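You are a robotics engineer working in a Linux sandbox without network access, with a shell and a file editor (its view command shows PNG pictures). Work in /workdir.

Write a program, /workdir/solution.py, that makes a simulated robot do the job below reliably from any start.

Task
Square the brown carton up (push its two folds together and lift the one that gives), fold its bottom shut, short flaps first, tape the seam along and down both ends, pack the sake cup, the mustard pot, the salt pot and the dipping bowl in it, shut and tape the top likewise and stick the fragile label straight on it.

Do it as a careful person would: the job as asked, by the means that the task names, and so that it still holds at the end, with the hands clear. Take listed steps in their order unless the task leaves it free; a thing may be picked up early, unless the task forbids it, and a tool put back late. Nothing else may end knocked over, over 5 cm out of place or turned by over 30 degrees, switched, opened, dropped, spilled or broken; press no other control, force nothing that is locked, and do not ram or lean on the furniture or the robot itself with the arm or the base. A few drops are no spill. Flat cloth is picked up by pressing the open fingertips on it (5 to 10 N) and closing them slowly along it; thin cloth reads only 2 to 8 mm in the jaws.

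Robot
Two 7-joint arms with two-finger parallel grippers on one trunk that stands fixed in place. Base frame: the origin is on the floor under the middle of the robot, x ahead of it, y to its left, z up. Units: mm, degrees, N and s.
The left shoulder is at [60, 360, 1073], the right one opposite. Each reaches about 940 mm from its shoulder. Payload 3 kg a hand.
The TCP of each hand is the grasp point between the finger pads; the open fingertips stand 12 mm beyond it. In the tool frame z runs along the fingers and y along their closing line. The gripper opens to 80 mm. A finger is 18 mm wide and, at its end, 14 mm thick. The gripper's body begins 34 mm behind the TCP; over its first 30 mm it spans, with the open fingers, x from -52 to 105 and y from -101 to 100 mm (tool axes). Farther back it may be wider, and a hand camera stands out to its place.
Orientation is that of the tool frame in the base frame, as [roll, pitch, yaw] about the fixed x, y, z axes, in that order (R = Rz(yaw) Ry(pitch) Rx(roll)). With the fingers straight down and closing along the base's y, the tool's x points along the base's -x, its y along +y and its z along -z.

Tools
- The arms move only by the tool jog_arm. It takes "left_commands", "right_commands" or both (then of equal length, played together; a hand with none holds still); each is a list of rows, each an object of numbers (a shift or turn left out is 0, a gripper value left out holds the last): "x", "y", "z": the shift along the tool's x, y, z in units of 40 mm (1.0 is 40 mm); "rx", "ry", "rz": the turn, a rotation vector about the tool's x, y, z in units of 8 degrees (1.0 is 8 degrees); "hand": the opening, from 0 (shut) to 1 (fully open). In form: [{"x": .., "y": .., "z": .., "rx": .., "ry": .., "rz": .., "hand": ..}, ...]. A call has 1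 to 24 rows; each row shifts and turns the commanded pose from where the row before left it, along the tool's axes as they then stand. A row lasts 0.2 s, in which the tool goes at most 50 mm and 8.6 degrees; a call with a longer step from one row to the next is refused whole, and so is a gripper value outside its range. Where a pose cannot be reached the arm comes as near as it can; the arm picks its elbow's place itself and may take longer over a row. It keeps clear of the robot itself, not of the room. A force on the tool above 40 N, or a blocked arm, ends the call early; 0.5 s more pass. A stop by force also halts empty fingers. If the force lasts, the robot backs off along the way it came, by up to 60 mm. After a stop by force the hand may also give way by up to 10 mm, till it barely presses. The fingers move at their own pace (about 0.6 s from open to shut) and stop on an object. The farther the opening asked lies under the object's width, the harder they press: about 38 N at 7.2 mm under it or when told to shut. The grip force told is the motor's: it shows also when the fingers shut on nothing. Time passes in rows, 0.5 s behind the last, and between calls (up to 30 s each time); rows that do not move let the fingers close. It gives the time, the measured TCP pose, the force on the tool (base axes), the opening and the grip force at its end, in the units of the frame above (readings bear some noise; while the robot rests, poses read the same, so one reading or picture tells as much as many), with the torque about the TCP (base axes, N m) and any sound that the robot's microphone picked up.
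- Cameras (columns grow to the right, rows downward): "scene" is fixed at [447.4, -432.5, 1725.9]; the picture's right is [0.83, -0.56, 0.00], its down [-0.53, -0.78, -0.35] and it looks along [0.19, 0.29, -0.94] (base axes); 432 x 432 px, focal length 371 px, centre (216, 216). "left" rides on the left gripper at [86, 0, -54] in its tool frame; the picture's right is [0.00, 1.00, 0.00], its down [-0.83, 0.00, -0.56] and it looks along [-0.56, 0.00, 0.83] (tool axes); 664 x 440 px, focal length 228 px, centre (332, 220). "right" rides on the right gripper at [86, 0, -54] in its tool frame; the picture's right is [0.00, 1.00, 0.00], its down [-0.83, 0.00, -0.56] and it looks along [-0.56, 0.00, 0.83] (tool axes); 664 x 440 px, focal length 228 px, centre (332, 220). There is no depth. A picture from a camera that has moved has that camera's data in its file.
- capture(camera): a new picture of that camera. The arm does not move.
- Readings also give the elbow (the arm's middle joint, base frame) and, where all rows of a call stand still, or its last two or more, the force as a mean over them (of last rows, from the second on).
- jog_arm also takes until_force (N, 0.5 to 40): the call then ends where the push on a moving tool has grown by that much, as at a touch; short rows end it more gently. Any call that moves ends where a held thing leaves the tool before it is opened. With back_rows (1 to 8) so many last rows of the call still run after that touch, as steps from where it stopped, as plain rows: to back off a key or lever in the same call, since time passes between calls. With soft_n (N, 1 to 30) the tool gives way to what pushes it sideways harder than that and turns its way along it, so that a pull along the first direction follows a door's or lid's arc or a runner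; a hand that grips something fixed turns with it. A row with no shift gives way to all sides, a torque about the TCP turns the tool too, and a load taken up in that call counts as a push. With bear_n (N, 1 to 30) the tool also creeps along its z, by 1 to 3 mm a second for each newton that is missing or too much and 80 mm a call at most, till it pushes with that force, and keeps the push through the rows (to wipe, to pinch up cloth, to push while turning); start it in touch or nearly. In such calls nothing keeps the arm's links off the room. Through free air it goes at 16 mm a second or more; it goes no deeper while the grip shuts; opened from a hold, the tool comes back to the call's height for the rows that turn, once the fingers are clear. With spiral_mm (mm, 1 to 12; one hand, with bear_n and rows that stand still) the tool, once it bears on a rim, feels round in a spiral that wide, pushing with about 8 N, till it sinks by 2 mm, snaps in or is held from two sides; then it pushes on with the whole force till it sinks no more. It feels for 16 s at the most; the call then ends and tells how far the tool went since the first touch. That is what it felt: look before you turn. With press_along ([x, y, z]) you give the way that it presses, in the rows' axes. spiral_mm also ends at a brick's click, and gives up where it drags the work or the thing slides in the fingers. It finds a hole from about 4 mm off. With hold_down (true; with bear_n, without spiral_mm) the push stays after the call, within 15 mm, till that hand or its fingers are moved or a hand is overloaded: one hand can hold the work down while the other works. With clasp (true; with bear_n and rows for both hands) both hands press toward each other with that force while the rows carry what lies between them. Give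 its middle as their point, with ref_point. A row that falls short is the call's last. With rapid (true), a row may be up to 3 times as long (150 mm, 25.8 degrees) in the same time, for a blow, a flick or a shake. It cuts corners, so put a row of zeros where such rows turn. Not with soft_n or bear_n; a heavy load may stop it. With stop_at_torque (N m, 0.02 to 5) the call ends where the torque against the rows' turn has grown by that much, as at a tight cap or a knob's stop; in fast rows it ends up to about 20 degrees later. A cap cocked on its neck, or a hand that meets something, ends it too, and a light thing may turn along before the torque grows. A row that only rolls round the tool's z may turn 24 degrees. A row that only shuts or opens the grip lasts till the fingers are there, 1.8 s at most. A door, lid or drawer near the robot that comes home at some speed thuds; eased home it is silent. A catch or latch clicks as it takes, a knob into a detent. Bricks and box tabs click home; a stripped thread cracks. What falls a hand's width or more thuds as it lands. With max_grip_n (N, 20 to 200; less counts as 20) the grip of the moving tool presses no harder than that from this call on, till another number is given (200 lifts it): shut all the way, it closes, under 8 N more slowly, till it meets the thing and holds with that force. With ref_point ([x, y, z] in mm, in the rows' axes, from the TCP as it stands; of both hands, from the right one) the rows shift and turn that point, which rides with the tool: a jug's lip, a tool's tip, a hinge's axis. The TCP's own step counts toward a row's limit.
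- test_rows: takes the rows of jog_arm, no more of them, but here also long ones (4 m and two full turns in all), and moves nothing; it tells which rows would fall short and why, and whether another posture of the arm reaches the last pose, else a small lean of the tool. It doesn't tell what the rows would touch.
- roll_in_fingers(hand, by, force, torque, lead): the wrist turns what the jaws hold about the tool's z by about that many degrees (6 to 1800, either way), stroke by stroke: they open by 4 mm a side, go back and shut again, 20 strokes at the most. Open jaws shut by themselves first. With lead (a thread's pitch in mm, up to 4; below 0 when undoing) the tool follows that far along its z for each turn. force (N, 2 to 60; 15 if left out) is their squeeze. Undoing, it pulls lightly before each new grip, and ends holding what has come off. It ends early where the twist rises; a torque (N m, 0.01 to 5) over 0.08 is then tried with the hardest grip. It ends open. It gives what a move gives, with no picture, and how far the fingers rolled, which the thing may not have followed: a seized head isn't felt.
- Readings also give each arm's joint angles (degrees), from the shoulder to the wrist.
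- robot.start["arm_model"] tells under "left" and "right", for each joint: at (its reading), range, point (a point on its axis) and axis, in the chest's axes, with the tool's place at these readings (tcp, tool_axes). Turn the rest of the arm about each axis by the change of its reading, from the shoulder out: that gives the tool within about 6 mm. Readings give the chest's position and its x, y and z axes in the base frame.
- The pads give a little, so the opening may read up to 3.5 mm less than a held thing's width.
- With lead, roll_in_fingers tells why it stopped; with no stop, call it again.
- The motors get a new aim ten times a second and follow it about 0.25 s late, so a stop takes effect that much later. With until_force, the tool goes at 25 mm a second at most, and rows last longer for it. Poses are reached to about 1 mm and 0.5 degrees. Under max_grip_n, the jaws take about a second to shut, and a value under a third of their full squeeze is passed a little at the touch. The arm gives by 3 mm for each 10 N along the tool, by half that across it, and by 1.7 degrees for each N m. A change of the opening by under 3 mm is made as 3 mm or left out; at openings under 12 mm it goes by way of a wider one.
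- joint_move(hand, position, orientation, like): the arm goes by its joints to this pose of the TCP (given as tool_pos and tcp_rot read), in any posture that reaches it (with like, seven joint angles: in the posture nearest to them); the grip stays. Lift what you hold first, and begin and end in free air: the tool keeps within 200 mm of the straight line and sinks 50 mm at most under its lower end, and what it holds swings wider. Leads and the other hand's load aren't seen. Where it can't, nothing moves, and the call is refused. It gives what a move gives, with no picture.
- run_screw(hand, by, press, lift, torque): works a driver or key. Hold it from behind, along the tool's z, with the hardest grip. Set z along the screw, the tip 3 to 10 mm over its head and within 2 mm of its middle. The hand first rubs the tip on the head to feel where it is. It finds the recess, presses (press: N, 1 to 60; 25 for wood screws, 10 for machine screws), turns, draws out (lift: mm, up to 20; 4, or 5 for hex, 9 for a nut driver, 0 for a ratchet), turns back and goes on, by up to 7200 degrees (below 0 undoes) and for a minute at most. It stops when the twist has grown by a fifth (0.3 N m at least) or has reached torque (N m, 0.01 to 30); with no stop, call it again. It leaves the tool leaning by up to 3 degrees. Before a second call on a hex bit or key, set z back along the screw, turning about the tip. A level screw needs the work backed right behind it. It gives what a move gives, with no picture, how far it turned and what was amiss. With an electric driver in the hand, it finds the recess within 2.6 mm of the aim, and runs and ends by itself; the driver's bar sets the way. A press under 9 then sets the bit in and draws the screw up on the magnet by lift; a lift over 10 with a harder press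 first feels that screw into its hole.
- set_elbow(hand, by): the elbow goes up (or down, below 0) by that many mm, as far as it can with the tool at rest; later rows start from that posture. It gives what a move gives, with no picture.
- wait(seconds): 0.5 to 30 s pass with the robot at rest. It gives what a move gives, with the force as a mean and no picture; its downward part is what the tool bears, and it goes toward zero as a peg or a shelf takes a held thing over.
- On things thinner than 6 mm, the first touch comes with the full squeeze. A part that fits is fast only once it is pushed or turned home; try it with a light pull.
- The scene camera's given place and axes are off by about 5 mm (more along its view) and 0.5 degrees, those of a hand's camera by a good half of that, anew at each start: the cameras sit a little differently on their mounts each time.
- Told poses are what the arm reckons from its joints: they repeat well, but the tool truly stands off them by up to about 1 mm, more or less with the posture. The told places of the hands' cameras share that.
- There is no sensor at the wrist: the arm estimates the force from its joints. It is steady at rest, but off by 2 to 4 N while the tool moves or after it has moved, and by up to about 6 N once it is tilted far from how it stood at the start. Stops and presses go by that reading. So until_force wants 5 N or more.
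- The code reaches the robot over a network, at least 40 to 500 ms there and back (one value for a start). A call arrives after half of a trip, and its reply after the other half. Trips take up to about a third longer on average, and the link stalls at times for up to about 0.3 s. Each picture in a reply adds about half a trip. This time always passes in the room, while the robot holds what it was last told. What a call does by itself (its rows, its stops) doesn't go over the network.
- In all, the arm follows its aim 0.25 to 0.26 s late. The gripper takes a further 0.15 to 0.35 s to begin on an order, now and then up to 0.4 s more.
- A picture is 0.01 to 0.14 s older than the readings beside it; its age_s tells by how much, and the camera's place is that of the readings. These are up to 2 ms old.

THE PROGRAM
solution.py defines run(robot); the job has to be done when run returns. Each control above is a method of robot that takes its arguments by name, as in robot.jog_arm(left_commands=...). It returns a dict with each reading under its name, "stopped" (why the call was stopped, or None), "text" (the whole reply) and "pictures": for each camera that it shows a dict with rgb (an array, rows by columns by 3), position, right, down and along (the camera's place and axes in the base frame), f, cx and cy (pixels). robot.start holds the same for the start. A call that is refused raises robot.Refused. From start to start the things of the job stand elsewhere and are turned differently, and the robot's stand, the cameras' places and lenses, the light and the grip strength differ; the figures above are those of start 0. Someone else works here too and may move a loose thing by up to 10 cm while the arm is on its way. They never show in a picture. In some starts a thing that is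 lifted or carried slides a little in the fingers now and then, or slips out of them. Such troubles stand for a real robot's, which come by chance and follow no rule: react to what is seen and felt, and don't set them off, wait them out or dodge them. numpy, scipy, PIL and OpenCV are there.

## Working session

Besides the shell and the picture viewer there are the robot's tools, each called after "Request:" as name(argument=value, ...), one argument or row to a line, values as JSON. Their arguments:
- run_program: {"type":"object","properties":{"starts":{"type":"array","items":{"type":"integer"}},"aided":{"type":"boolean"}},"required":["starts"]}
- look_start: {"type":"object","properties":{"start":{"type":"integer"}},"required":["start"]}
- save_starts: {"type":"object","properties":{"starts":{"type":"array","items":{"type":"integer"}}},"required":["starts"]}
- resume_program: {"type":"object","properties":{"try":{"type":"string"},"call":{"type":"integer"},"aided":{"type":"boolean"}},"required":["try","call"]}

Start 0 reads:
time_s: 0.0
left_tool_pos: [591.5, 99.2, 1070.3]
left_tcp_rot: [180.0, 0.0, 180.0]
left_force: [0.0, 0.0, 0.0]
left_torque: [0.0, 0.0, 0.0]
left_width: 80.1
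left_grasp_force: 0.1
left_joint angles: [20.7, 7.7, 5.7, 108.9, -0.9, 63.4, 26.7]
left_elbow: [173.1, 309.0, 1375.0]
right_tool_pos: [507.2, -288.2, 1045.9]
right_tcp_rot: [-180.0, 0.1, -179.9]
right_force: [0.0, 0.0, 0.0]
right_torque: [0.0, 0.0, 0.0]
right_width: 80.1
right_grasp_force: 0.1
right_joint angles: [4.4, -14.6, 4.6, 138.6, 1.4, 55.9, 8.0]
right_elbow: [58.9, -352.9, 1400.0]
chest position: [0.0, -0.1, 1073.2]
chest axes: [[1.0, 0.0, 0.0], [0.0, 1.0, 0.0], [0.0, 0.0, 1.0]]
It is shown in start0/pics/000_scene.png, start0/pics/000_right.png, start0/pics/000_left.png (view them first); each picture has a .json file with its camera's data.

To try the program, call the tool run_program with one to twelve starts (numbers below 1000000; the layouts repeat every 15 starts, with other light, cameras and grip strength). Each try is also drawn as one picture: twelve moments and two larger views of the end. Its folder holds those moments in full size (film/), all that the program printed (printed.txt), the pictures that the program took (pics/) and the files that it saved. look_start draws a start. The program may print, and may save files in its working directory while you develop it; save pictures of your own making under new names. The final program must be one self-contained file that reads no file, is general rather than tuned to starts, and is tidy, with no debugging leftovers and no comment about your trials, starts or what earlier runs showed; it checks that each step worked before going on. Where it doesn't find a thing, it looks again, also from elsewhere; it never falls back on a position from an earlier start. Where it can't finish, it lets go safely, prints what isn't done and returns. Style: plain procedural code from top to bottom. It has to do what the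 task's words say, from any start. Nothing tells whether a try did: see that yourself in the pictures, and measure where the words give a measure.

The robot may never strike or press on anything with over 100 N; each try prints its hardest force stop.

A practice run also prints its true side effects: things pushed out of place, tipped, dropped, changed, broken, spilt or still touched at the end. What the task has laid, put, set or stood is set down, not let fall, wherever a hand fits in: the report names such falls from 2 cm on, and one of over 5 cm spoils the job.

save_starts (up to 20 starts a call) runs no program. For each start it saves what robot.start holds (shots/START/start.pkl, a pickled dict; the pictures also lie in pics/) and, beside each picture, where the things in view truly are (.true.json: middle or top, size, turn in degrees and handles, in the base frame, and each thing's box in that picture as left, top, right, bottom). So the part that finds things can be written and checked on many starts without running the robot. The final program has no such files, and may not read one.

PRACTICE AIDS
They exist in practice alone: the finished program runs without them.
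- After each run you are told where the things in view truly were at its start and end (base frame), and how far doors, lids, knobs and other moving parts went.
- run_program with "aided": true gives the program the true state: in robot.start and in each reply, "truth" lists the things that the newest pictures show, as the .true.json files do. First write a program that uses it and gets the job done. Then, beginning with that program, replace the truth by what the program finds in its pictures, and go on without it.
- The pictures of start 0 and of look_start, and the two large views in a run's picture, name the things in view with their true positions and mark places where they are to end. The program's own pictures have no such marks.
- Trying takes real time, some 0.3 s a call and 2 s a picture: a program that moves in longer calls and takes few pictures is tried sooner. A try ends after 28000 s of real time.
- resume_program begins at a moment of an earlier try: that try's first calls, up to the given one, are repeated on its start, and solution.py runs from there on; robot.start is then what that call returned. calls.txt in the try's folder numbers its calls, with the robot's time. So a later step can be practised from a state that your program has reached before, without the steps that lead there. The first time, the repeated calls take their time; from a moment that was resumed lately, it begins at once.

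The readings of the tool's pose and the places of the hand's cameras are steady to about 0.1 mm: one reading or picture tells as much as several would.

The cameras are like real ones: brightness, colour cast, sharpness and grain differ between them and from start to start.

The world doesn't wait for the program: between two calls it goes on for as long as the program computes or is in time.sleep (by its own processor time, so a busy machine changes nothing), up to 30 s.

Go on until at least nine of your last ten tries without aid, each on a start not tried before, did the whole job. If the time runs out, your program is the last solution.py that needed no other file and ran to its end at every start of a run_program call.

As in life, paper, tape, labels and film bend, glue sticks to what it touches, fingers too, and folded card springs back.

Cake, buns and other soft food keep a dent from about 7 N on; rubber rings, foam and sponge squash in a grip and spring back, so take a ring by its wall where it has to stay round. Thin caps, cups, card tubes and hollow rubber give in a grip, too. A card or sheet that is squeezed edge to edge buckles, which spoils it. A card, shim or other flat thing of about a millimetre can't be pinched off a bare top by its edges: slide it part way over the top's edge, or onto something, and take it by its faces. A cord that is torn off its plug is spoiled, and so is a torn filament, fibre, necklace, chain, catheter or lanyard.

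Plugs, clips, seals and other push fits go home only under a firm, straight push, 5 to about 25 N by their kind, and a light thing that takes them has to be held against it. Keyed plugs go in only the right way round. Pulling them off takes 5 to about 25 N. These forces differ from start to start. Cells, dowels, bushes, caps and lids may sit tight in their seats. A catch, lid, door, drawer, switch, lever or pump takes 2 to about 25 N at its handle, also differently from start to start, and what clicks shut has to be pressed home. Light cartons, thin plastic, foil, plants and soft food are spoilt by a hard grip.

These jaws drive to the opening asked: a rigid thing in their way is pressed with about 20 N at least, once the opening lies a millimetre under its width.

```bash
cd /workdir && ls -laR . | head -50 && cat start0/pics/*.json && nproc && free -g && python3 -V
```

```text
.:
total 16
drwxr-xr-x  4 agent agent 4096 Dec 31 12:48 .
drwxr-xr-x 22 root  root  4096 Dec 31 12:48 ..
drwxr-xr-x  2 agent agent 4096 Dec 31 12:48 pics
drwxr-xr-x  3 agent agent 4096 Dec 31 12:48 start0

./pics:
total 8
drwxr-xr-x 2 agent agent 4096 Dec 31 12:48 .
drwxr-xr-x 4 agent agent 4096 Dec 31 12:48 ..

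./start0:
total 12
drwxr-xr-x 3 agent agent 4096 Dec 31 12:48 .
drwxr-xr-x 4 agent agent 4096 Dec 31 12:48 ..
drwxr-xr-x 2 agent agent 4096 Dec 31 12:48 pics

./start0/pics:
total 1284
drwxr-xr-x 2 agent agent   4096 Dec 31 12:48 .
drwxr-xr-x 3 agent agent   4096 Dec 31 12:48 ..
-rw-r--r-- 1 agent agent    193 Jan  1  1970 000_left.json
-rw-r--r-- 1 agent agent 447100 Jan  1  1970 000_left.png
-rw-r--r-- 1 agent agent    194 Jan  1  1970 000_right.json
-rw-r--r-- 1 agent agent 478160 Jan  1  1970 000_right.png
-rw-r--r-- 1 agent agent    197 Jan  1  1970 000_scene.json
-rw-r--r-- 1 agent agent 362713 Jan  1  1970 000_scene.png
{"position": [505.0, 99.5, 1124.8], "right": [0.0002, 1.0, -0.0011], "down": [0.8267, 0.0004, 0.5626], "along": [0.5626, -0.0011, -0.8267], "f": 227.8, "cx": 332.0, "cy": 220.0, "age_s": 0.035}{"position": [420.9, -288.1, 1099.7], "right": [-0.001, 1.0, -0.0014], "down": [0.8263, 0.0016, 0.5633], "along": [0.5633, -0.0006, -0.8263], "f": 227.8, "cx": 332.0, "cy": 220.0, "age_s": 0.03}{"position": [447.4, -432.5, 1725.9], "right": [0.8268, -0.5626, 0.0], "down": [-0.5279, -0.7759, -0.3454], "along": [0.1943, 0.2856, -0.9385], "f": 370.8, "cx": 216.0, "cy": 216.0, "age_s": 0.027}2
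               total        used        free      shared  buff/cache   available
Mem:               3           0           3           0           0           3
Swap:              0           0           0
Python 3.13.15
```

View /workdir/start0/pics/000_scene.png

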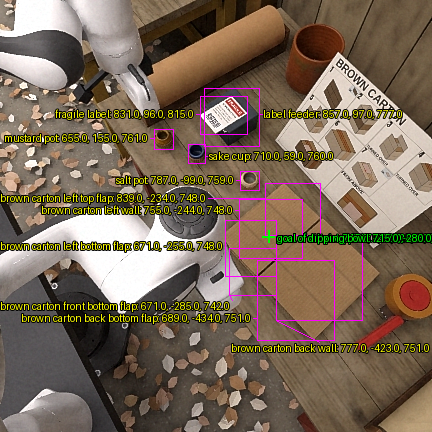

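View /workdir/start0/pics/000_right.png

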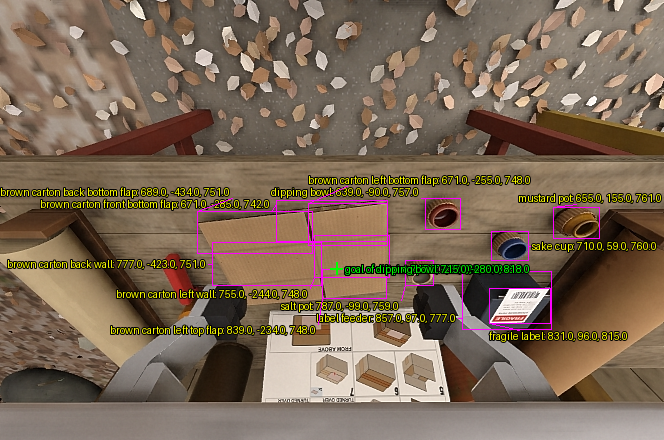

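View /workdir/start0/pics/000_left.png

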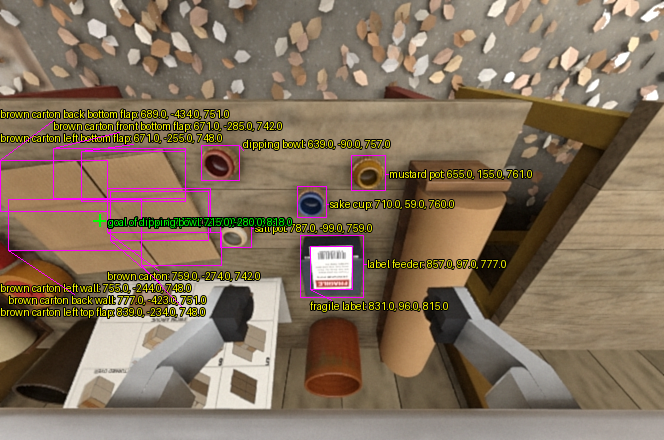

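Request:
save_starts(
  starts=[0,1,2,3,4,5,6,7,8,9,10,11,12,13,14],
)

```text
shots/0: start.pkl, pics/000_scene.true.json, pics/000_right.true.json, pics/000_left.true.json
shots/1: start.pkl, pics/000_scene.true.json, pics/000_right.true.json, pics/000_left.true.json
shots/2: start.pkl, pics/000_scene.true.json, pics/000_right.true.json, pics/000_left.true.json
shots/3: start.pkl, pics/000_scene.true.json, pics/000_right.true.json, pics/000_left.true.json
shots/4: start.pkl, pics/000_scene.true.json, pics/000_right.true.json, pics/000_left.true.json
shots/5: start.pkl, pics/000_scene.true.json, pics/000_right.true.json, pics/000_left.true.json
shots/6: start.pkl, pics/000_scene.true.json, pics/000_right.true.json, pics/000_left.true.json
shots/7: start.pkl, pics/000_scene.true.json, pics/000_right.true.json, pics/000_left.true.json
shots/8: start.pkl, pics/000_scene.true.json, pics/000_right.true.json, pics/000_left.true.json
shots/9: start.pkl, pics/000_scene.true.json, pics/000_right.true.json, pics/000_left.true.json
shots/10: start.pkl, pics/000_scene.true.json, pics/000_right.true.json, pics/000_left.true.json
shots/11: start.pkl, pics/000_scene.true.json, pics/000_right.true.json, pics/000_left.true.json
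shots/12: start.pkl, pics/000_scene.true.json, pics/000_right.true.json, pics/000_left.true.json
shots/13: start.pkl, pics/000_scene.true.json, pics/000_right.true.json, pics/000_left.true.json
shots/14: start.pkl, pics/000_scene.true.json, pics/000_right.true.json, pics/000_left.true.json
```

```bash
cd /workdir && ls -R . | head -80
```

```text
.:
pics
shots
start0

./pics:

./shots:
0
1
10
11
12
13
14
2
3
4
5
6
7
8
9

./shots/0:
pics
start.pkl

./shots/0/pics:
000_left.json
000_left.png
000_left.true.json
000_right.json
000_right.png
000_right.true.json
000_scene.json
000_scene.png
000_scene.true.json

./shots/1:
pics
start.pkl

./shots/1/pics:
000_left.json
000_left.png
000_left.true.json
000_right.json
000_right.png
000_right.true.json
000_scene.json
000_scene.png
000_scene.true.json

./shots/10:
pics
start.pkl

./shots/10/pics:
000_left.json
000_left.png
000_left.true.json
000_right.json
000_right.png
000_right.true.json
000_scene.json
000_scene.png
000_scene.true.json

./shots/11:
pics
start.pkl

./shots/11/pics:
000_left.json
000_left.png
000_left.true.json
000_right.json
000_right.png
000_right.true.json
```

```bash
cd /workdir && for c in scene left right; do echo $c; python3 -c "
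import json
d=json.load(open('shots/0/pics/000_$c.true.json'))
for x in (d if isinstance(d,list) else d.items()): print(x)
"; done; python3 -c "
import pickle
d=pickle.load(open('shots/0/start.pkl','rb'))
for k,v in d.items():
    if k!='pictures': print(k,':',v)
for k,v in d['pictures'].items(): print(k,{a:(b if a!='rgb' else b.shape) for a,b in v.items()})
"; pip list 2>/dev/null
```

```text
scene
('time_s', 0.0)
('things', [{'name': 'brown carton', 'centre': [759.0, -274.0, 742.0], 'size': [210.0, 101.0, 4.0], 'yaw': -83.0, 'tilt': 0, 'foot_top_z': [740.0, 743.0]}, {'name': 'sake cup', 'centre': [710.0, 59.0, 760.0], 'size': [51.0, 51.0, 41.0], 'yaw': 129.0, 'tilt': 0, 'foot_top_z': [740.0, 781.0], 'box': [188, 144, 205, 163]}, {'name': 'brown carton inside', 'top': [715.0, -280.0, 818.0], 'size': [198.0, 138.0], 'yaw': -83.0}, {'name': 'mustard pot', 'centre': [655.0, 155.0, 761.0], 'size': [55.0, 55.0, 43.0], 'yaw': -132.0, 'tilt': 0, 'foot_top_z': [740.0, 783.0], 'box': [154, 129, 173, 149]}, {'name': 'salt pot', 'centre': [787.0, -99.0, 759.0], 'size': [55.0, 55.0, 39.0], 'yaw': -110.0, 'tilt': 0, 'foot_top_z': [740.0, 779.0], 'box': [240, 171, 259, 190]}, {'name': 'dipping bowl', 'centre': [639.0, -90.0, 757.0], 'size': [55.0, 55.0, 35.0], 'yaw': -165.0, 'tilt': 0, 'foot_top_z': [740.0, 775.0]}, {'name': 'fragile label', 'centre': [831.0, 96.0, 815.0], 'size': [76.0, 114.0, 0.0], 'yaw': -88.0, 'tilt': 0, 'foot_top_z': [814.0, 816.0], 'box': [200, 96, 247, 134]}, {'name': 'brown carton left bottom flap', 'centre': [671.0, -255.0, 748.0], 'handles': [[644.0, -282.0, 749.0]], 'moves': 'turns', 'axis': [0.12, -0.99, 0.03], 'pivot': [709.0, -250.0, 748.0], 'now': 0.0, 'shut_open': [90.0, 0.0], 'box': [225, 220, 276, 276]}, {'name': 'brown carton front bottom flap', 'centre':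 [671.0, -285.0, 742.0], 'handles': [[637.0, -255.0, 742.0]], 'moves': 'turns', 'axis': [-0.12, 0.99, 0.0], 'pivot': [709.0, -280.0, 742.0], 'now': 0.0, 'shut_open': [90.0, 0.0], 'box': [229, 248, 276, 295]}, {'name': 'brown carton back bottom flap', 'centre': [689.0, -434.0, 751.0], 'handles': [[664.0, -471.0, 751.0]], 'moves': 'turns', 'axis': [0.12, -0.99, 0.0], 'pivot': [727.0, -429.0, 751.0], 'now': 0.0, 'shut_open': [90.0, 0.0], 'box': [257, 260, 334, 340]}, {'name': 'brown carton left wall', 'centre': [755.0, -244.0, 748.0], 'moves': 'turns', 'axis': [-0.99, -0.12, 0.0], 'pivot': [764.0, -319.0, 749.0], 'now': 2.0, 'shut_open': [90.0, 0.0], 'box': [239, 199, 302, 258]}, {'name': 'label feeder', 'centre': [857.0, 97.0, 777.0], 'size': [120.0, 118.0, 75.0], 'yaw': -88.0, 'tilt': 0, 'foot_top_z': [740.0, 815.0], 'box': [204, 88, 259, 146]}, {'name': 'brown carton back wall', 'centre': [777.0, -423.0, 751.0], 'moves': 'turns', 'axis': [-0.99, -0.12, 0.0], 'pivot': [791.0, -527.0, 749.0], 'now': 178.0, 'shut_open': [90.0, 0.0], 'box': [276, 235, 362, 320]}, {'name': 'brown carton left top flap', 'centre': [839.0, -234.0, 748.0], 'handles': [[869.0, -230.0, 748.0]], 'moves': 'turns', 'axis': [-0.12, 0.99, -0.03], 'pivot': [802.0, -238.0, 748.0], 'now': 0.0, 'shut_open': [90.0, 0.0], 'box': [265, 183, 320, 235]}])
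left
('time_s', 0.0)
('things', [{'name': 'brown carton', 'centre': [759.0, -274.0, 742.0], 'size': [210.0, 101.0, 4.0], 'yaw': -83.0, 'tilt': 0, 'foot_top_z': [740.0, 743.0], 'box': [107, 188, 210, 232]}, {'name': 'sake cup', 'centre': [710.0, 59.0, 760.0], 'size': [51.0, 51.0, 41.0], 'yaw': 129.0, 'tilt': 0, 'foot_top_z': [740.0, 781.0], 'box': [297, 186, 326, 217]}, {'name': 'brown carton inside', 'top': [715.0, -280.0, 818.0], 'size': [198.0, 138.0], 'yaw': -83.0}, {'name': 'mustard pot', 'centre': [655.0, 155.0, 761.0], 'size': [55.0, 55.0, 43.0], 'yaw': -132.0, 'tilt': 0, 'foot_top_z': [740.0, 783.0], 'box': [351, 155, 385, 190]}, {'name': 'salt pot', 'centre': [787.0, -99.0, 759.0], 'size': [55.0, 55.0, 39.0], 'yaw': -110.0, 'tilt': 0, 'foot_top_z': [740.0, 779.0], 'box': [220, 220, 251, 247]}, {'name': 'dipping bowl', 'centre': [639.0, -90.0, 757.0], 'size': [55.0, 55.0, 35.0], 'yaw': -165.0, 'tilt': 0, 'foot_top_z': [740.0, 775.0], 'box': [201, 145, 239, 180]}, {'name': 'fragile label', 'centre': [831.0, 96.0, 815.0], 'size': [76.0, 114.0, 0.0], 'yaw': -88.0, 'tilt': 0, 'foot_top_z': [814.0, 816.0], 'box': [310, 246, 352, 289]}, {'name': 'brown carton left bottom flap', 'centre': [671.0, -255.0, 748.0], 'handles': [[644.0, -282.0, 749.0]], 'moves': 'turns', 'axis': [0.12, -0.99, 0.03], 'pivot': [709.0, -250.0, 748.0], 'now': 0.0, 'shut_open': [90.0, 0.0], 'box': [81, 151, 185, 201]}, {'name': 'brown carton front bottom flap', 'centre': [671.0, -285.0, 742.0], 'handles': [[637.0, -255.0, 742.0]], 'moves': 'turns', 'axis': [-0.12, 0.99, 0.0], 'pivot': [709.0, -280.0, 742.0], 'now': 0.0, 'shut_open': [90.0, 0.0], 'box': [53, 148, 185, 198]}, {'name': 'brown carton back bottom flap', 'centre': [689.0, -434.0, 751.0], 'handles': [[664.0, -471.0, 751.0]], 'moves': 'turns',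 'axis': [0.12, -0.99, 0.0], 'pivot': [727.0, -429.0, 751.0], 'now': 0.0, 'shut_open': [90.0, 0.0], 'box': [0, 160, 107, 211]}, {'name': 'brown carton left wall', 'centre': [755.0, -244.0, 748.0], 'moves': 'turns', 'axis': [-0.99, -0.12, 0.0], 'pivot': [764.0, -319.0, 749.0], 'now': 2.0, 'shut_open': [90.0, 0.0], 'box': [110, 191, 208, 240]}, {'name': 'label feeder', 'centre': [857.0, 97.0, 777.0], 'size': [120.0, 118.0, 75.0], 'yaw': -88.0, 'tilt': 0, 'foot_top_z': [740.0, 815.0], 'box': [300, 235, 363, 297]}, {'name': 'brown carton back wall', 'centre': [777.0, -423.0, 751.0], 'moves': 'turns', 'axis': [-0.99, -0.12, 0.0], 'pivot': [791.0, -527.0, 749.0], 'now': 178.0, 'shut_open': [90.0, 0.0], 'box': [8, 199, 141, 250]}, {'name': 'brown carton left top flap', 'centre': [839.0, -234.0, 748.0], 'handles': [[869.0, -230.0, 748.0]], 'moves': 'turns', 'axis': [-0.12, 0.99, -0.03], 'pivot': [802.0, -238.0, 748.0], 'now': 0.0, 'shut_open': [90.0, 0.0], 'box': [141, 232, 221, 265]}])
right
('time_s', 0.0)
('things', [{'name': 'brown carton', 'centre': [759.0, -274.0, 742.0], 'size': [210.0, 101.0, 4.0], 'yaw': -83.0, 'tilt': 0, 'foot_top_z': [740.0, 743.0]}, {'name': 'sake cup', 'centre': [710.0, 59.0, 760.0], 'size': [51.0, 51.0, 41.0], 'yaw': 129.0, 'tilt': 0, 'foot_top_z': [740.0, 781.0], 'box': [491, 231, 528, 260]}, {'name': 'brown carton inside', 'top': [715.0, -280.0, 818.0], 'size': [198.0, 138.0], 'yaw': -83.0}, {'name': 'mustard pot', 'centre': [655.0, 155.0, 761.0], 'size': [55.0, 55.0, 43.0], 'yaw': -132.0, 'tilt': 0, 'foot_top_z': [740.0, 783.0], 'box': [553, 207, 599, 238]}, {'name': 'salt pot', 'centre': [787.0, -99.0, 759.0], 'size': [55.0, 55.0, 39.0], 'yaw': -110.0, 'tilt': 0, 'foot_top_z': [740.0, 779.0], 'box': [405, 260, 433, 285]}, {'name': 'dipping bowl',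 'centre': [639.0, -90.0, 757.0], 'size': [55.0, 55.0, 35.0], 'yaw': -165.0, 'tilt': 0, 'foot_top_z': [740.0, 775.0], 'box': [425, 198, 460, 229]}, {'name': 'fragile label', 'centre': [831.0, 96.0, 815.0], 'size': [76.0, 114.0, 0.0], 'yaw': -88.0, 'tilt': 0, 'foot_top_z': [814.0, 816.0], 'box': [489, 288, 550, 323]}, {'name': 'brown carton left bottom flap', 'centre': [671.0, -255.0, 748.0], 'handles': [[644.0, -282.0, 749.0]], 'moves': 'turns', 'axis': [0.12, -0.99, 0.03], 'pivot': [709.0, -250.0, 748.0], 'now': 0.0, 'shut_open': [90.0, 0.0], 'box': [308, 203, 387, 245]}, {'name': 'brown carton front bottom flap', 'centre': [671.0, -285.0, 742.0], 'handles': [[637.0, -255.0, 742.0]], 'moves': 'turns', 'axis': [-0.12, 0.99, 0.0], 'pivot': [709.0, -280.0, 742.0], 'now': 0.0, 'shut_open': [90.0, 0.0], 'box': [276, 200, 387, 241]}, {'name': 'brown carton back bottom flap', 'centre': [689.0, -434.0, 751.0], 'handles': [[664.0, -471.0, 751.0]], 'moves': 'turns', 'axis': [0.12, -0.99, 0.0], 'pivot': [727.0, -429.0, 751.0], 'now': 0.0, 'shut_open': [90.0, 0.0], 'box': [197, 211, 312, 253]}, {'name': 'brown carton left wall', 'centre': [755.0, -244.0, 748.0], 'moves': 'turns', 'axis': [-0.99, -0.12, 0.0], 'pivot': [764.0, -319.0, 749.0], 'now': 2.0, 'shut_open': [90.0, 0.0], 'box': [314, 235, 389, 277]}, {'name': 'label feeder', 'centre': [857.0, 97.0, 777.0], 'size': [120.0, 118.0, 75.0], 'yaw': -88.0, 'tilt': 0, 'foot_top_z': [740.0, 815.0], 'box': [462, 271, 551, 329]}, {'name': 'brown carton back wall', 'centre': [777.0, -423.0, 751.0], 'moves': 'turns', 'axis': [-0.99, -0.12, 0.0], 'pivot': [791.0, -527.0, 749.0], 'now': 178.0, 'shut_open': [90.0, 0.0], 'box': [212, 242, 321, 285]}, {'name': 'brown carton left top flap', 'centre': [839.0, -234.0, 748.0], 'handles': [[869.0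, -230.0, 748.0]], 'moves': 'turns', 'axis': [-0.12, 0.99, -0.03], 'pivot': [802.0, -238.0, 748.0], 'now': 0.0, 'shut_open': [90.0, 0.0], 'box': [322, 269, 386, 298]}])
stopped : None
text : time_s: 0.0
left_tool_pos: [591.5, 99.2, 1070.3]
left_tcp_rot: [180.0, 0.0, 180.0]
left_force: [0.0, 0.0, 0.0]
left_torque: [0.0, 0.0, 0.0]
left_width: 80.1
left_grasp_force: 0.1
left_joint angles: [20.7, 7.7, 5.7, 108.9, -0.9, 63.4, 26.7]
left_elbow: [173.1, 309.0, 1375.0]
right_tool_pos: [507.2, -288.2, 1045.9]
right_tcp_rot: [-180.0, 0.1, -179.9]
right_force: [0.0, 0.0, 0.0]
right_torque: [0.0, 0.0, 0.0]
right_width: 80.1
right_grasp_force: 0.1
right_joint angles: [4.4, -14.6, 4.6, 138.6, 1.4, 55.9, 8.0]
right_elbow: [58.9, -352.9, 1400.0]
chest position: [0.0, -0.1, 1073.2]
chest axes: [[1.0, 0.0, 0.0], [0.0, 1.0, 0.0], [0.0, 0.0, 1.0]]
time_s : 0.0
left_tool_pos : [591.5, 99.2, 1070.3]
left_tcp_rot : [180.0, 0.0, 180.0]
left_force : [0.0, 0.0, 0.0]
left_torque : [0.0, 0.0, 0.0]
left_width : 80.1
left_grasp_force : 0.1
left_joint angles : [20.7, 7.7, 5.7, 108.9, -0.9, 63.4, 26.7]
left_elbow : [173.1, 309.0, 1375.0]
right_tool_pos : [507.2, -288.2, 1045.9]
right_tcp_rot : [-180.0, 0.1, -179.9]
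right_force : [0.0, 0.0, 0.0]
right_torque : [0.0, 0.0, 0.0]
right_width : 80.1
right_grasp_force : 0.1
right_joint angles : [4.4, -14.6, 4.6, 138.6, 1.4, 55.9, 8.0]
right_elbow : [58.9, -352.9, 1400.0]
chest position : [0.0, -0.1, 1073.2]
chest axes : [[1.0, 0.0, 0.0], [0.0, 1.0, 0.0], [0.0, 0.0, 1.0]]
arm_model : {'left': {'at': [20.68, 7.65, 5.72, 108.94, -0.86, 63.43, 26.72], 'range': [[-164.0, 164.0], [-99.0, 99.0], [-164.0, 164.0], [6.0, 174.0], [-164.0, 164.0], [-33.0, 179.0], [-209.0, 119.0]], 'point': [[60.0, 360.0, 0.0], [60.0, 360.0, 0.0], [99.4, 345.1, 313.2], [172.6, 308.7, 302.3], [512.8, 138.7, 204.4], [512.8, 138.7, 204.4], [591.5, 99.1, 97.4]], 'axis': [[0.0, 0.0, -1.0], [0.3532, 0.9355, 0.0], [-0.1246, 0.047, -0.9911], [0.4439, 0.896, -0.0133], [-0.7989, 0.4024, 0.4471], [0.4499, 0.8931, 0.0001], [-0.0003, 0.0, 1.0]], 'slides': [False, False, False, False, False, False, False], 'tcp': [591.5, 99.1, -2.6], 'tool_axes': [[-1.0, 0.0003, -0.0003], [0.0003, 1.0, 0.0], [0.0003, 0.0, -1.0]]}, 'right': {'at': [4.36, -14.63, 4.6, 138.62, 1.37, 55.91, 7.96], 'range': [[-164.0, 164.0], [-99.0, 99.0], [-164.0, 164.0], [6.0, 174.0], [-164.0, 164.0], [-33.0, 179.0], [-209.0, 119.0]], 'point': [[60.0, -360.0, 0.0], [60.0, -360.0, 0.0], [-19.6, -366.1, 305.8], [59.3, -353.4, 326.5], [419.8, -300.6, 180.0], [419.8, -300.6, 180.0], [507.1, -288.3, 73.1]], 'axis': [[0.0, 0.0, 1.0], [-0.076, 0.9971, 0.0], [-0.2518, -0.0192, 0.9676], [-0.153, 0.988, -0.0202], [0.8206, 0.1156, -0.5596], [-0.1398, 0.9902, -0.0004], [0.0011, -0.0003, -1.0]], 'slides': [False, False, False, False, False, False, False], 'tcp': [507.2, -288.3, -26.9], 'tool_axes': [[-1.0, -0.0013, -0.0011], [-0.0013, 1.0, -0.0003], [0.0011, -0.0003, -1.0]]}}
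scene {'position': array([ 447.4, -432.5, 1725.9]), 'right': array([ 0.8268, -0.5626,  0.    ]), 'down': array([-0.5279, -0.7759, -0.3454]), 'along': array([ 0.1943,  0.2856, -0.9385]), 'f': 370.8, 'cx': 216.0, 'cy': 216.0, 'age_s': 0.027, 'rgb': (432, 432, 3)}
right {'position': array([ 420.9, -288.1, 1099.7]), 'right': array([-0.001 ,  1.    , -0.0014]), 'down': array([0.8263, 0.0016, 0.5633]), 'along': array([ 5.633e-01, -6.000e-04, -8.263e-01]), 'f': 227.8, 'cx': 332.0, 'cy': 220.0, 'age_s': 0.03, 'rgb': (440, 664, 3)}
left {'position': array([ 505. ,   99.5, 1124.8]), 'right': array([ 2.0e-04,  1.0e+00, -1.1e-03]), 'down': array([8.267e-01, 4.000e-04, 5.626e-01]), 'along': array([ 0.5626, -0.0011, -0.8267]), 'f': 227.8, 'cx': 332.0, 'cy': 220.0, 'age_s': 0.035, 'rgb': (440, 664, 3)}
```

```bash
cd /workdir && mkdir -p v && python3 -c "
from PIL import Image
for g in range(3):
    W=Image.new('RGB',(648*3,648*2))
    for i in range(5):
        s=g*5+i
        W.paste(Image.open(f'shots/{s}/pics/000_scene.png').resize((648,648),Image.LANCZOS),((i%3)*648,(i//3)*648))
    W.save(f'v/scenes{g}.png')
"
```

```text
(no output)
```

View /workdir/v/scenes0.png

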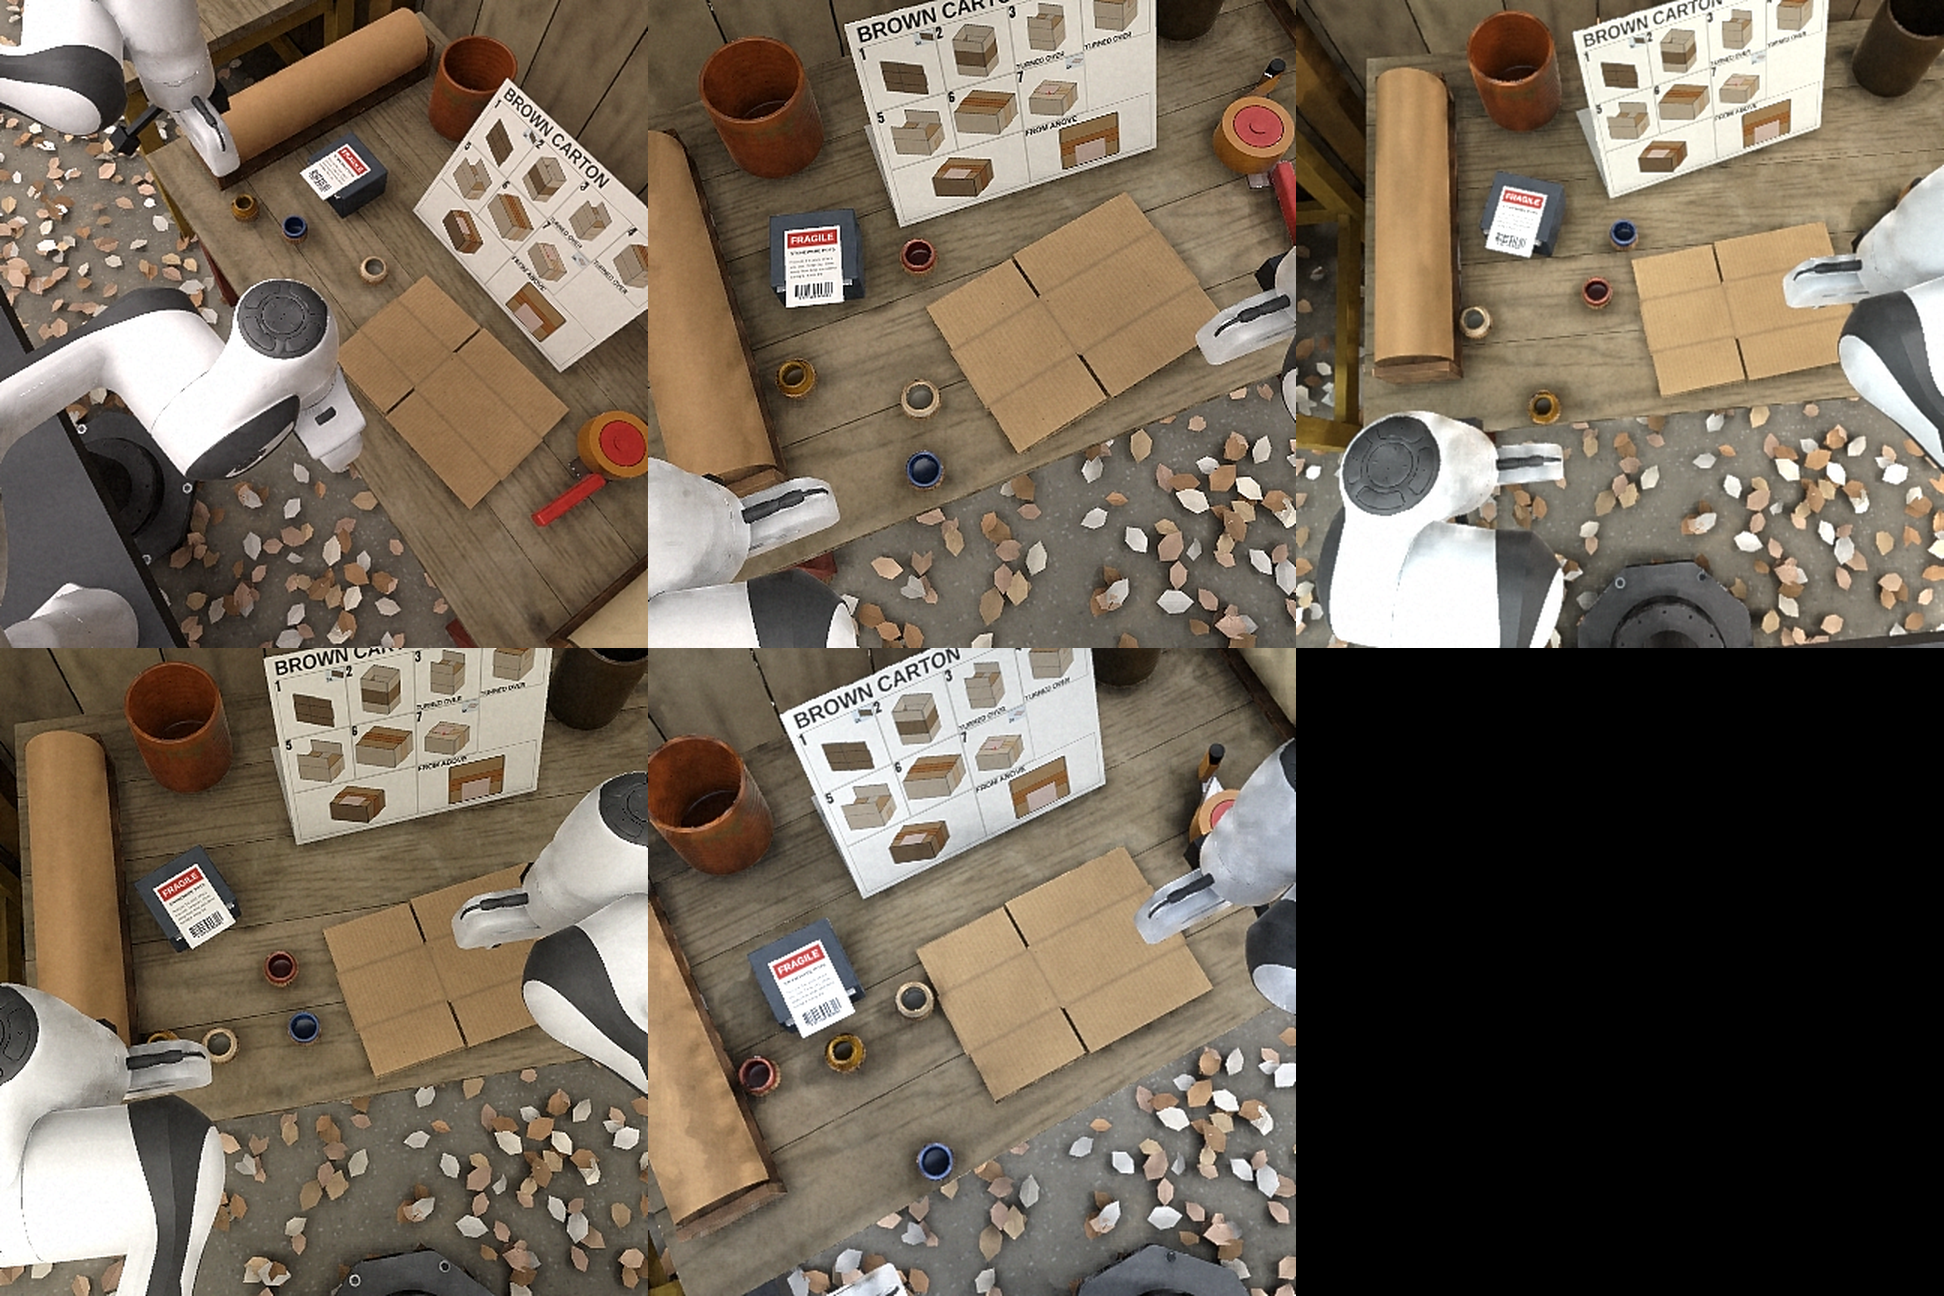

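```bash
cd /workdir && python3 -c "
import json
for s in range(15):
    T={}
    for c in ('scene','left','right'):
        for t in json.load(open(f'shots/{s}/pics/000_{c}.true.json'))['things']:
            T[t['name']]=t
    print('---',s)
    for n,t in T.items():
        if 'flap' in n or 'wall' in n: continue
        print('  ',n,t.get('centre',t.get('top')),t['size'],t['yaw'],t.get('handles',''))
"; python3 -c "import scipy,cv2,numpy;print(scipy.__version__,cv2.__version__,numpy.__version__)"; python3 -c "import matplotlib" ; python3 -c "import mujoco"
```

```text
--- 0
   brown carton [759.0, -274.0, 742.0] [210.0, 101.0, 4.0] -83.0 
   sake cup [710.0, 59.0, 760.0] [51.0, 51.0, 41.0] 129.0 
   brown carton inside [715.0, -280.0, 818.0] [198.0, 138.0] -83.0 
   mustard pot [655.0, 155.0, 761.0] [55.0, 55.0, 43.0] -132.0 
   salt pot [787.0, -99.0, 759.0] [55.0, 55.0, 39.0] -110.0 
   dipping bowl [639.0, -90.0, 757.0] [55.0, 55.0, 35.0] -165.0 
   fragile label [831.0, 96.0, 815.0] [76.0, 114.0, 0.0] -88.0 
   label feeder [857.0, 97.0, 777.0] [120.0, 118.0, 75.0] -88.0 
--- 1
   brown carton [714.0, -143.0, 742.0] [210.0, 101.0, 4.0] -80.0 
   sake cup [595.0, 59.0, 760.0] [51.0, 51.0, 41.0] -89.0 
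   brown carton inside [670.0, -151.0, 818.0] [198.0, 138.0] -80.0 
   mustard pot [776.0, 181.0, 761.0] [55.0, 55.0, 43.0] 35.0 
   salt pot [687.0, 32.0, 759.0] [55.0, 55.0, 39.0] -87.0 
   dipping bowl [888.0, -37.0, 757.0] [55.0, 55.0, 35.0] 157.0 
   fragile label [903.0, 106.0, 815.0] [76.0, 114.0, 0.0] -105.0 
--- 2
   brown carton [712.0, -91.0, 742.0] [210.0, 101.0, 4.0] -84.0 
   sake cup [866.0, 35.0, 760.0] [51.0, 51.0, 41.0] 104.0 
   brown carton inside [668.0, -95.0, 818.0] [198.0, 138.0] -84.0 
   mustard pot [576.0, 194.0, 761.0] [55.0, 55.0, 43.0] -72.0 
   salt pot [733.0, 301.0, 759.0] [55.0, 55.0, 39.0] 41.0 
   dipping bowl [766.0, 90.0, 757.0] [55.0, 55.0, 35.0] -19.0 
   fragile label [887.0, 215.0, 815.0] [76.0, 114.0, 0.0] -108.0 
   red tape gun [755.0, -463.0, 769.0] [307.0, 125.0, 58.0] 10.0 [[666.0, -496.0, 769.0]]
--- 3
   brown carton [712.0, -45.0, 742.0] [210.0, 101.0, 4.0] -81.0 
   sake cup [661.0, 130.0, 760.0] [51.0, 51.0, 41.0] 135.0 
   brown carton inside [668.0, -52.0, 818.0] [198.0, 138.0] -81.0 
   mustard pot [667.0, 344.0, 761.0] [55.0, 55.0, 43.0] -2.0 
   salt pot [657.0, 258.0, 759.0] [55.0, 55.0, 39.0] -162.0 
   dipping bowl [762.0, 151.0, 757.0] [55.0, 55.0, 35.0] 83.0 
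   fragile label [864.0, 264.0, 815.0] [76.0, 114.0, 0.0] -66.0 
   red tape gun [738.0, -480.0, 769.0] [307.0, 125.0, 58.0] 14.0 [[652.0, -519.0, 769.0]]
--- 4
   brown carton [740.0, 25.0, 742.0] [210.0, 101.0, 4.0] -90.0 
   sake cup [583.0, 235.0, 760.0] [51.0, 51.0, 41.0] -5.0 
   brown carton inside [695.0, 25.0, 818.0] [198.0, 138.0] -90.0 
   mustard pot [771.0, 281.0, 761.0] [55.0, 55.0, 43.0] 44.0 
   salt pot [793.0, 163.0, 759.0] [55.0, 55.0, 39.0] -165.0 
   dipping bowl [798.0, 399.0, 757.0] [55.0, 55.0, 35.0] 105.0 
   fragile label [860.0, 280.0, 815.0] [76.0, 114.0, 0.0] -90.0 
   red tape gun [774.0, -391.0, 769.0] [307.0, 125.0, 58.0] 10.0 [[685.0, -424.0, 769.0]]
--- 5
   brown carton [692.0, -90.0, 742.0] [210.0, 101.0, 4.0] -97.0 
   sake cup [624.0, 100.0, 760.0] [51.0, 51.0, 41.0] -112.0 
   brown carton inside [648.0, -84.0, 818.0] [198.0, 138.0] -97.0 
   mustard pot [709.0, 166.0, 761.0] [55.0, 55.0, 43.0] 99.0 
   salt pot [779.0, 75.0, 759.0] [55.0, 55.0, 39.0] -42.0 
   dipping bowl [614.0, 308.0, 757.0] [55.0, 55.0, 35.0] 28.0 
   fragile label [894.0, 219.0, 815.0] [76.0, 114.0, 0.0] -106.0 
   red tape gun [771.0, -445.0, 769.0] [307.0, 125.0, 58.0] 19.0 [[688.0, -492.0, 769.0]]
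--- 6
   brown carton [712.0, -159.0, 742.0] [210.0, 101.0, 4.0] -99.0 
   sake cup [798.0, 165.0, 760.0] [51.0, 51.0, 41.0] 172.0 
   brown carton inside [668.0, -152.0, 818.0] [198.0, 138.0] -99.0 
   mustard pot [887.0, -34.0, 761.0] [55.0, 55.0, 43.0] -3.0 
   salt pot [788.0, 3.0, 759.0] [55.0, 55.0, 39.0] 97.0 
   dipping bowl [788.0, 239.0, 757.0] [55.0, 55.0, 35.0] 85.0 
   fragile label [897.0, 153.0, 815.0] [76.0, 114.0, 0.0] -107.0 
   red tape gun [792.0, -497.0, 769.0] [307.0, 125.0, 58.0] -3.0 [[698.0, -510.0, 769.0]]
--- 7
   sake cup [678.0, -4.0, 760.0] [51.0, 51.0, 41.0] 106.0 
   brown carton inside [663.0, -311.0, 818.0] [198.0, 138.0] -67.0 
   mustard pot [596.0, 170.0, 761.0] [55.0, 55.0, 43.0] -150.0 
   salt pot [910.0, -175.0, 759.0] [55.0, 55.0, 39.0] -180.0 
   dipping bowl [777.0, 128.0, 757.0] [55.0, 55.0, 35.0] -15.0 
   fragile label [865.0, 55.0, 815.0] [76.0, 114.0, 0.0] -95.0 
--- 8
   brown carton [757.0, -215.0, 742.0] [210.0, 101.0, 4.0] -77.0 
   sake cup [710.0, -36.0, 760.0] [51.0, 51.0, 41.0] -23.0 
   brown carton inside [714.0, -225.0, 818.0] [198.0, 138.0] -77.0 
   mustard pot [730.0, 153.0, 761.0] [55.0, 55.0, 43.0] 20.0 
   salt pot [636.0, 178.0, 759.0] [55.0, 55.0, 39.0] -172.0 
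   dipping bowl [596.0, 74.0, 757.0] [55.0, 55.0, 35.0] -175.0 
   fragile label [909.0, 89.0, 815.0] [76.0, 114.0, 0.0] -81.0 
   label feeder [935.0, 93.0, 777.0] [120.0, 118.0, 75.0] -81.0 
--- 9
   brown carton [746.0, -152.0, 742.0] [210.0, 101.0, 4.0] -90.0 
   sake cup [662.0, 43.0, 760.0] [51.0, 51.0, 41.0] 145.0 
   brown carton inside [701.0, -152.0, 818.0] [198.0, 138.0] -90.0 
   mustard pot [629.0, 248.0, 761.0] [55.0, 55.0, 43.0] -92.0 
   salt pot [759.0, 186.0, 759.0] [55.0, 55.0, 39.0] -168.0 
   dipping bowl [790.0, 51.0, 757.0] [55.0, 55.0, 35.0] -19.0 
   fragile label [888.0, 140.0, 815.0] [76.0, 114.0, 0.0] -81.0 
--- 10
   brown carton [758.0, -144.0, 742.0] [210.0, 101.0, 4.0] -90.0 
   sake cup [721.0, 102.0, 760.0] [51.0, 51.0, 41.0] 0.0 
   brown carton inside [713.0, -144.0, 818.0] [198.0, 138.0] -90.0 
   mustard pot [783.0, 21.0, 761.0] [55.0, 55.0, 43.0] 158.0 
   salt pot [767.0, 193.0, 759.0] [55.0, 55.0, 39.0] 63.0 
   dipping bowl [639.0, 199.0, 757.0] [55.0, 55.0, 35.0] 67.0 
   fragile label [898.0, 83.0, 815.0] [76.0, 114.0, 0.0] -98.0 
--- 11
   brown carton [687.0, -265.0, 742.0] [210.0, 101.0, 4.0] -99.0 
   sake cup [650.0, 71.0, 760.0] [51.0, 51.0, 41.0] 91.0 
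   brown carton inside [643.0, -258.0, 818.0] [198.0, 138.0] -99.0 
   mustard pot [824.0, -88.0, 761.0] [55.0, 55.0, 43.0] 101.0 
   salt pot [781.0, -2.0, 759.0] [55.0, 55.0, 39.0] -56.0 
   dipping bowl [711.0, 185.0, 757.0] [55.0, 55.0, 35.0] 124.0 
   fragile label [899.0, 46.0, 815.0] [76.0, 114.0, 0.0] -91.0 
   label feeder [925.0, 46.0, 777.0] [120.0, 118.0, 75.0] -91.0 
--- 12
   brown carton [736.0, -35.0, 742.0] [210.0, 101.0, 4.0] -82.0 
   sake cup [728.0, 129.0, 760.0] [51.0, 51.0, 41.0] 131.0 
   brown carton inside [692.0, -41.0, 818.0] [198.0, 138.0] -82.0 
   mustard pot [748.0, 405.0, 761.0] [55.0, 55.0, 43.0] -166.0 
   salt pot [661.0, 399.0, 759.0] [55.0, 55.0, 39.0] -73.0 
   dipping bowl [656.0, 264.0, 757.0] [55.0, 55.0, 35.0] 8.0 
   fragile label [873.0, 322.0, 815.0] [76.0, 114.0, 0.0] -120.0 
--- 13
   brown carton [731.0, -73.0, 742.0] [210.0, 101.0, 4.0] -93.0 
   sake cup [625.0, 235.0, 760.0] [51.0, 51.0, 41.0] 134.0 
   brown carton inside [686.0, -71.0, 818.0] [198.0, 138.0] -93.0 
   mustard pot [718.0, 243.0, 761.0] [55.0, 55.0, 43.0] -49.0 
   salt pot [894.0, 91.0, 759.0] [55.0, 55.0, 39.0] -24.0 
   dipping bowl [649.0, 121.0, 757.0] [55.0, 55.0, 35.0] 172.0 
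   fragile label [862.0, 282.0, 815.0] [76.0, 114.0, 0.0] -81.0 
   label feeder [887.0, 286.0, 777.0] [120.0, 118.0, 75.0] -81.0 
--- 14
   brown carton [762.0, -235.0, 742.0] [210.0, 101.0, 4.0] -84.0 
   sake cup [676.0, -17.0, 760.0] [51.0, 51.0, 41.0] 65.0 
   brown carton inside [718.0, -240.0, 818.0] [198.0, 138.0] -84.0 
   mustard pot [789.0, -9.0, 761.0] [55.0, 55.0, 43.0] 163.0 
   salt pot [754.0, 163.0, 759.0] [55.0, 55.0, 39.0] -166.0 
   dipping bowl [722.0, 70.0, 757.0] [55.0, 55.0, 35.0] 177.0 
   fragile label [892.0, 91.0, 815.0] [76.0, 114.0, 0.0] -109.0 
   label feeder [916.0, 83.0, 777.0] [120.0, 118.0, 75.0] -109.0 
1.16.1 4.12.0 2.3.5Traceback (most recent call last):
  File "<string>", line 1, in <module>
    import matplotlib
ModuleNotFoundError: No module named 'matplotlib'
```

```bash
cd /workdir && python3 -c "
import importlib.metadata as m
print(sorted((d.metadata['Name'],d.version) for d in m.distributions()))"; which gcc g++ cc; python3 -c "
import pickle
for s in range(15):
    d=pickle.load(open(f'shots/{s}/start.pkl','rb'))
    p=d['pictures']
    print(s,d['left_tool_pos'],d['right_tool_pos'],d['chest position'],p['scene']['position'],p['scene']['along'],p['scene']['f'],p['left']['f'],p['left']['rgb'].shape,p['scene']['rgb'].shape, p['left']['position']-d['left_tool_pos'])
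"
```

```text
[('PyOpenGL', '3.1.10'), ('absl-py', '2.2.2'), ('etils', '1.12.0'), ('fsspec', '2024.12.0'), ('glfw', '2.10.0'), ('importlib_resources', '6.4.4'), ('mujoco', '3.10.0'), ('numpy', '2.3.5'), ('opencv-python-headless', '4.12.0.88'), ('pillow', '12.3.0'), ('scipy', '1.16.1'), ('typing_extensions', '4.15.0'), ('zipp', '3.21.0')]
0 [591.5, 99.2, 1070.3] [507.2, -288.2, 1045.9] [0.0, -0.1, 1073.2] [ 447.4 -432.5 1725.9] [ 0.1943  0.2856 -0.9385] 370.8 227.8 (440, 664, 3) (432, 432, 3) [-86.5   0.3  54.5]
1 [544.8, 238.8, 1041.9] [558.2, -329.4, 1013.6] [-0.3, -0.1, 1073.0] [ 440.5   60.2 1720.9] [ 0.3201 -0.1235 -0.9393] 485.8 227.8 (440, 664, 3) (432, 432, 3) [-86.8  -0.1  54.9]
2 [473.7, 239.0, 1059.5] [636.0, -224.7, 1079.8] [-0.1, -0.1, 1072.9] [ 449.2   78.3 1801.8] [ 0.2405 -0.0232 -0.9704] 414.8 227.8 (440, 664, 3) (432, 432, 3) [-86.1   0.5  54.8]
3 [569.3, 324.0, 1083.2] [674.9, -144.2, 1037.9] [0.0, 0.1, 1073.1] [ 460.   137.5 1760.4] [ 0.2671 -0.0444 -0.9626] 447.2 227.8 (440, 664, 3) (432, 432, 3) [-86.5   0.3  54.8]
4 [498.7, 397.6, 1050.4] [679.8, -161.5, 1012.1] [0.0, -0.2, 1073.1] [ 543.2  207.6 1760.7] [ 0.238  -0.1257 -0.9631] 481.9 227.8 (440, 664, 3) (432, 432, 3) [-86.9   0.3  54.5]
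5 [491.4, 264.8, 1033.3] [515.9, -211.5, 983.6] [0.1, -0.1, 1073.1] [ 557.1  -81.4 1796.7] [ 0.1467  0.0112 -0.9891] 460.2 227.8 (440, 664, 3) (432, 432, 3) [-86.7   0.   54.9]
6 [584.0, 280.1, 1064.0] [593.7, -284.0, 989.0] [0.0, -0.0, 1073.0] [ 667.7   53.8 1765.2] [ 0.0772 -0.1759 -0.9814] 434.0 227.8 (440, 664, 3) (432, 432, 3) [-85.6  -0.3  54.8]
7 [419.7, 576.7, 1050.3] [418.2, -350.8, 984.9] [-0.0, -0.0, 1073.1] [ 381.8   99.5 1963.7] [ 0.2417 -0.2039 -0.9487] 442.5 227.8 (440, 664, 3) (432, 432, 3) [-85.5   0.   54.6]
8 [596.9, 221.5, 1017.2] [471.6, -218.1, 976.5] [-0.0, -0.0, 1073.0] [ 410.1 -733.8 1522.2] [ 0.4096  0.5583 -0.7215] 449.7 227.8 (440, 664, 3) (432, 432, 3) [-85.5   0.2  54.9]
9 [480.2, 242.0, 1038.0] [503.8, -278.5, 975.9] [-0.1, -0.1, 1073.1] [ 380.5  -80.7 1770.5] [ 0.3299  0.0626 -0.9419] 472.6 227.8 (440, 664, 3) (432, 432, 3) [-86.3  -1.1  54.7]
10 [552.2, 188.3, 1026.5] [561.1, -313.8, 1084.8] [0.1, 0.2, 1073.1] [ 593.6 -415.8 1736.6] [ 0.218   0.3087 -0.9258] 389.0 227.8 (440, 664, 3) (432, 432, 3) [-86.5  -0.5  54.5]
11 [564.1, 97.2, 982.2] [487.8, -294.6, 1003.8] [0.0, 0.2, 1073.2] [ 526.4 -291.  1757.1] [ 0.1936  0.0873 -0.9772] 459.7 227.8 (440, 664, 3) (432, 432, 3) [-85.6  -0.8  54.8]
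12 [316.9, 691.8, 991.4] [521.3, -155.9, 1027.0] [-0.0, -0.1, 1072.9] [ 480.3  248.8 1960.5] [ 0.1949 -0.1236 -0.973 ] 436.4 227.8 (440, 664, 3) (432, 432, 3) [-86.7  -0.4  55.1]
13 [599.4, 307.9, 1052.1] [576.7, -142.9, 1059.0] [0.1, 0.1, 1072.8] [ 437.5  163.5 1722.5] [ 0.3526 -0.1816 -0.918 ] 449.0 227.8 (440, 664, 3) (432, 432, 3) [-86.6  -0.7  54.8]
14 [641.4, 238.6, 980.9] [541.0, -366.5, 1054.0] [-0.2, -0.1, 1073.0] [ 550.6  105.3 1725. ] [ 0.2255 -0.2989 -0.9273] 458.5 227.8 (440, 664, 3) (432, 432, 3) [-87.2   0.2  54.8]which: no gcc in (/usr/local/sbin:/usr/local/bin:/usr/sbin:/usr/bin:/sbin:/bin)
which: no g++ in (/usr/local/sbin:/usr/local/bin:/usr/sbin:/usr/bin:/sbin:/bin)
which: no cc in (/usr/local/sbin:/usr/local/bin:/usr/sbin:/usr/bin:/sbin:/bin)
```

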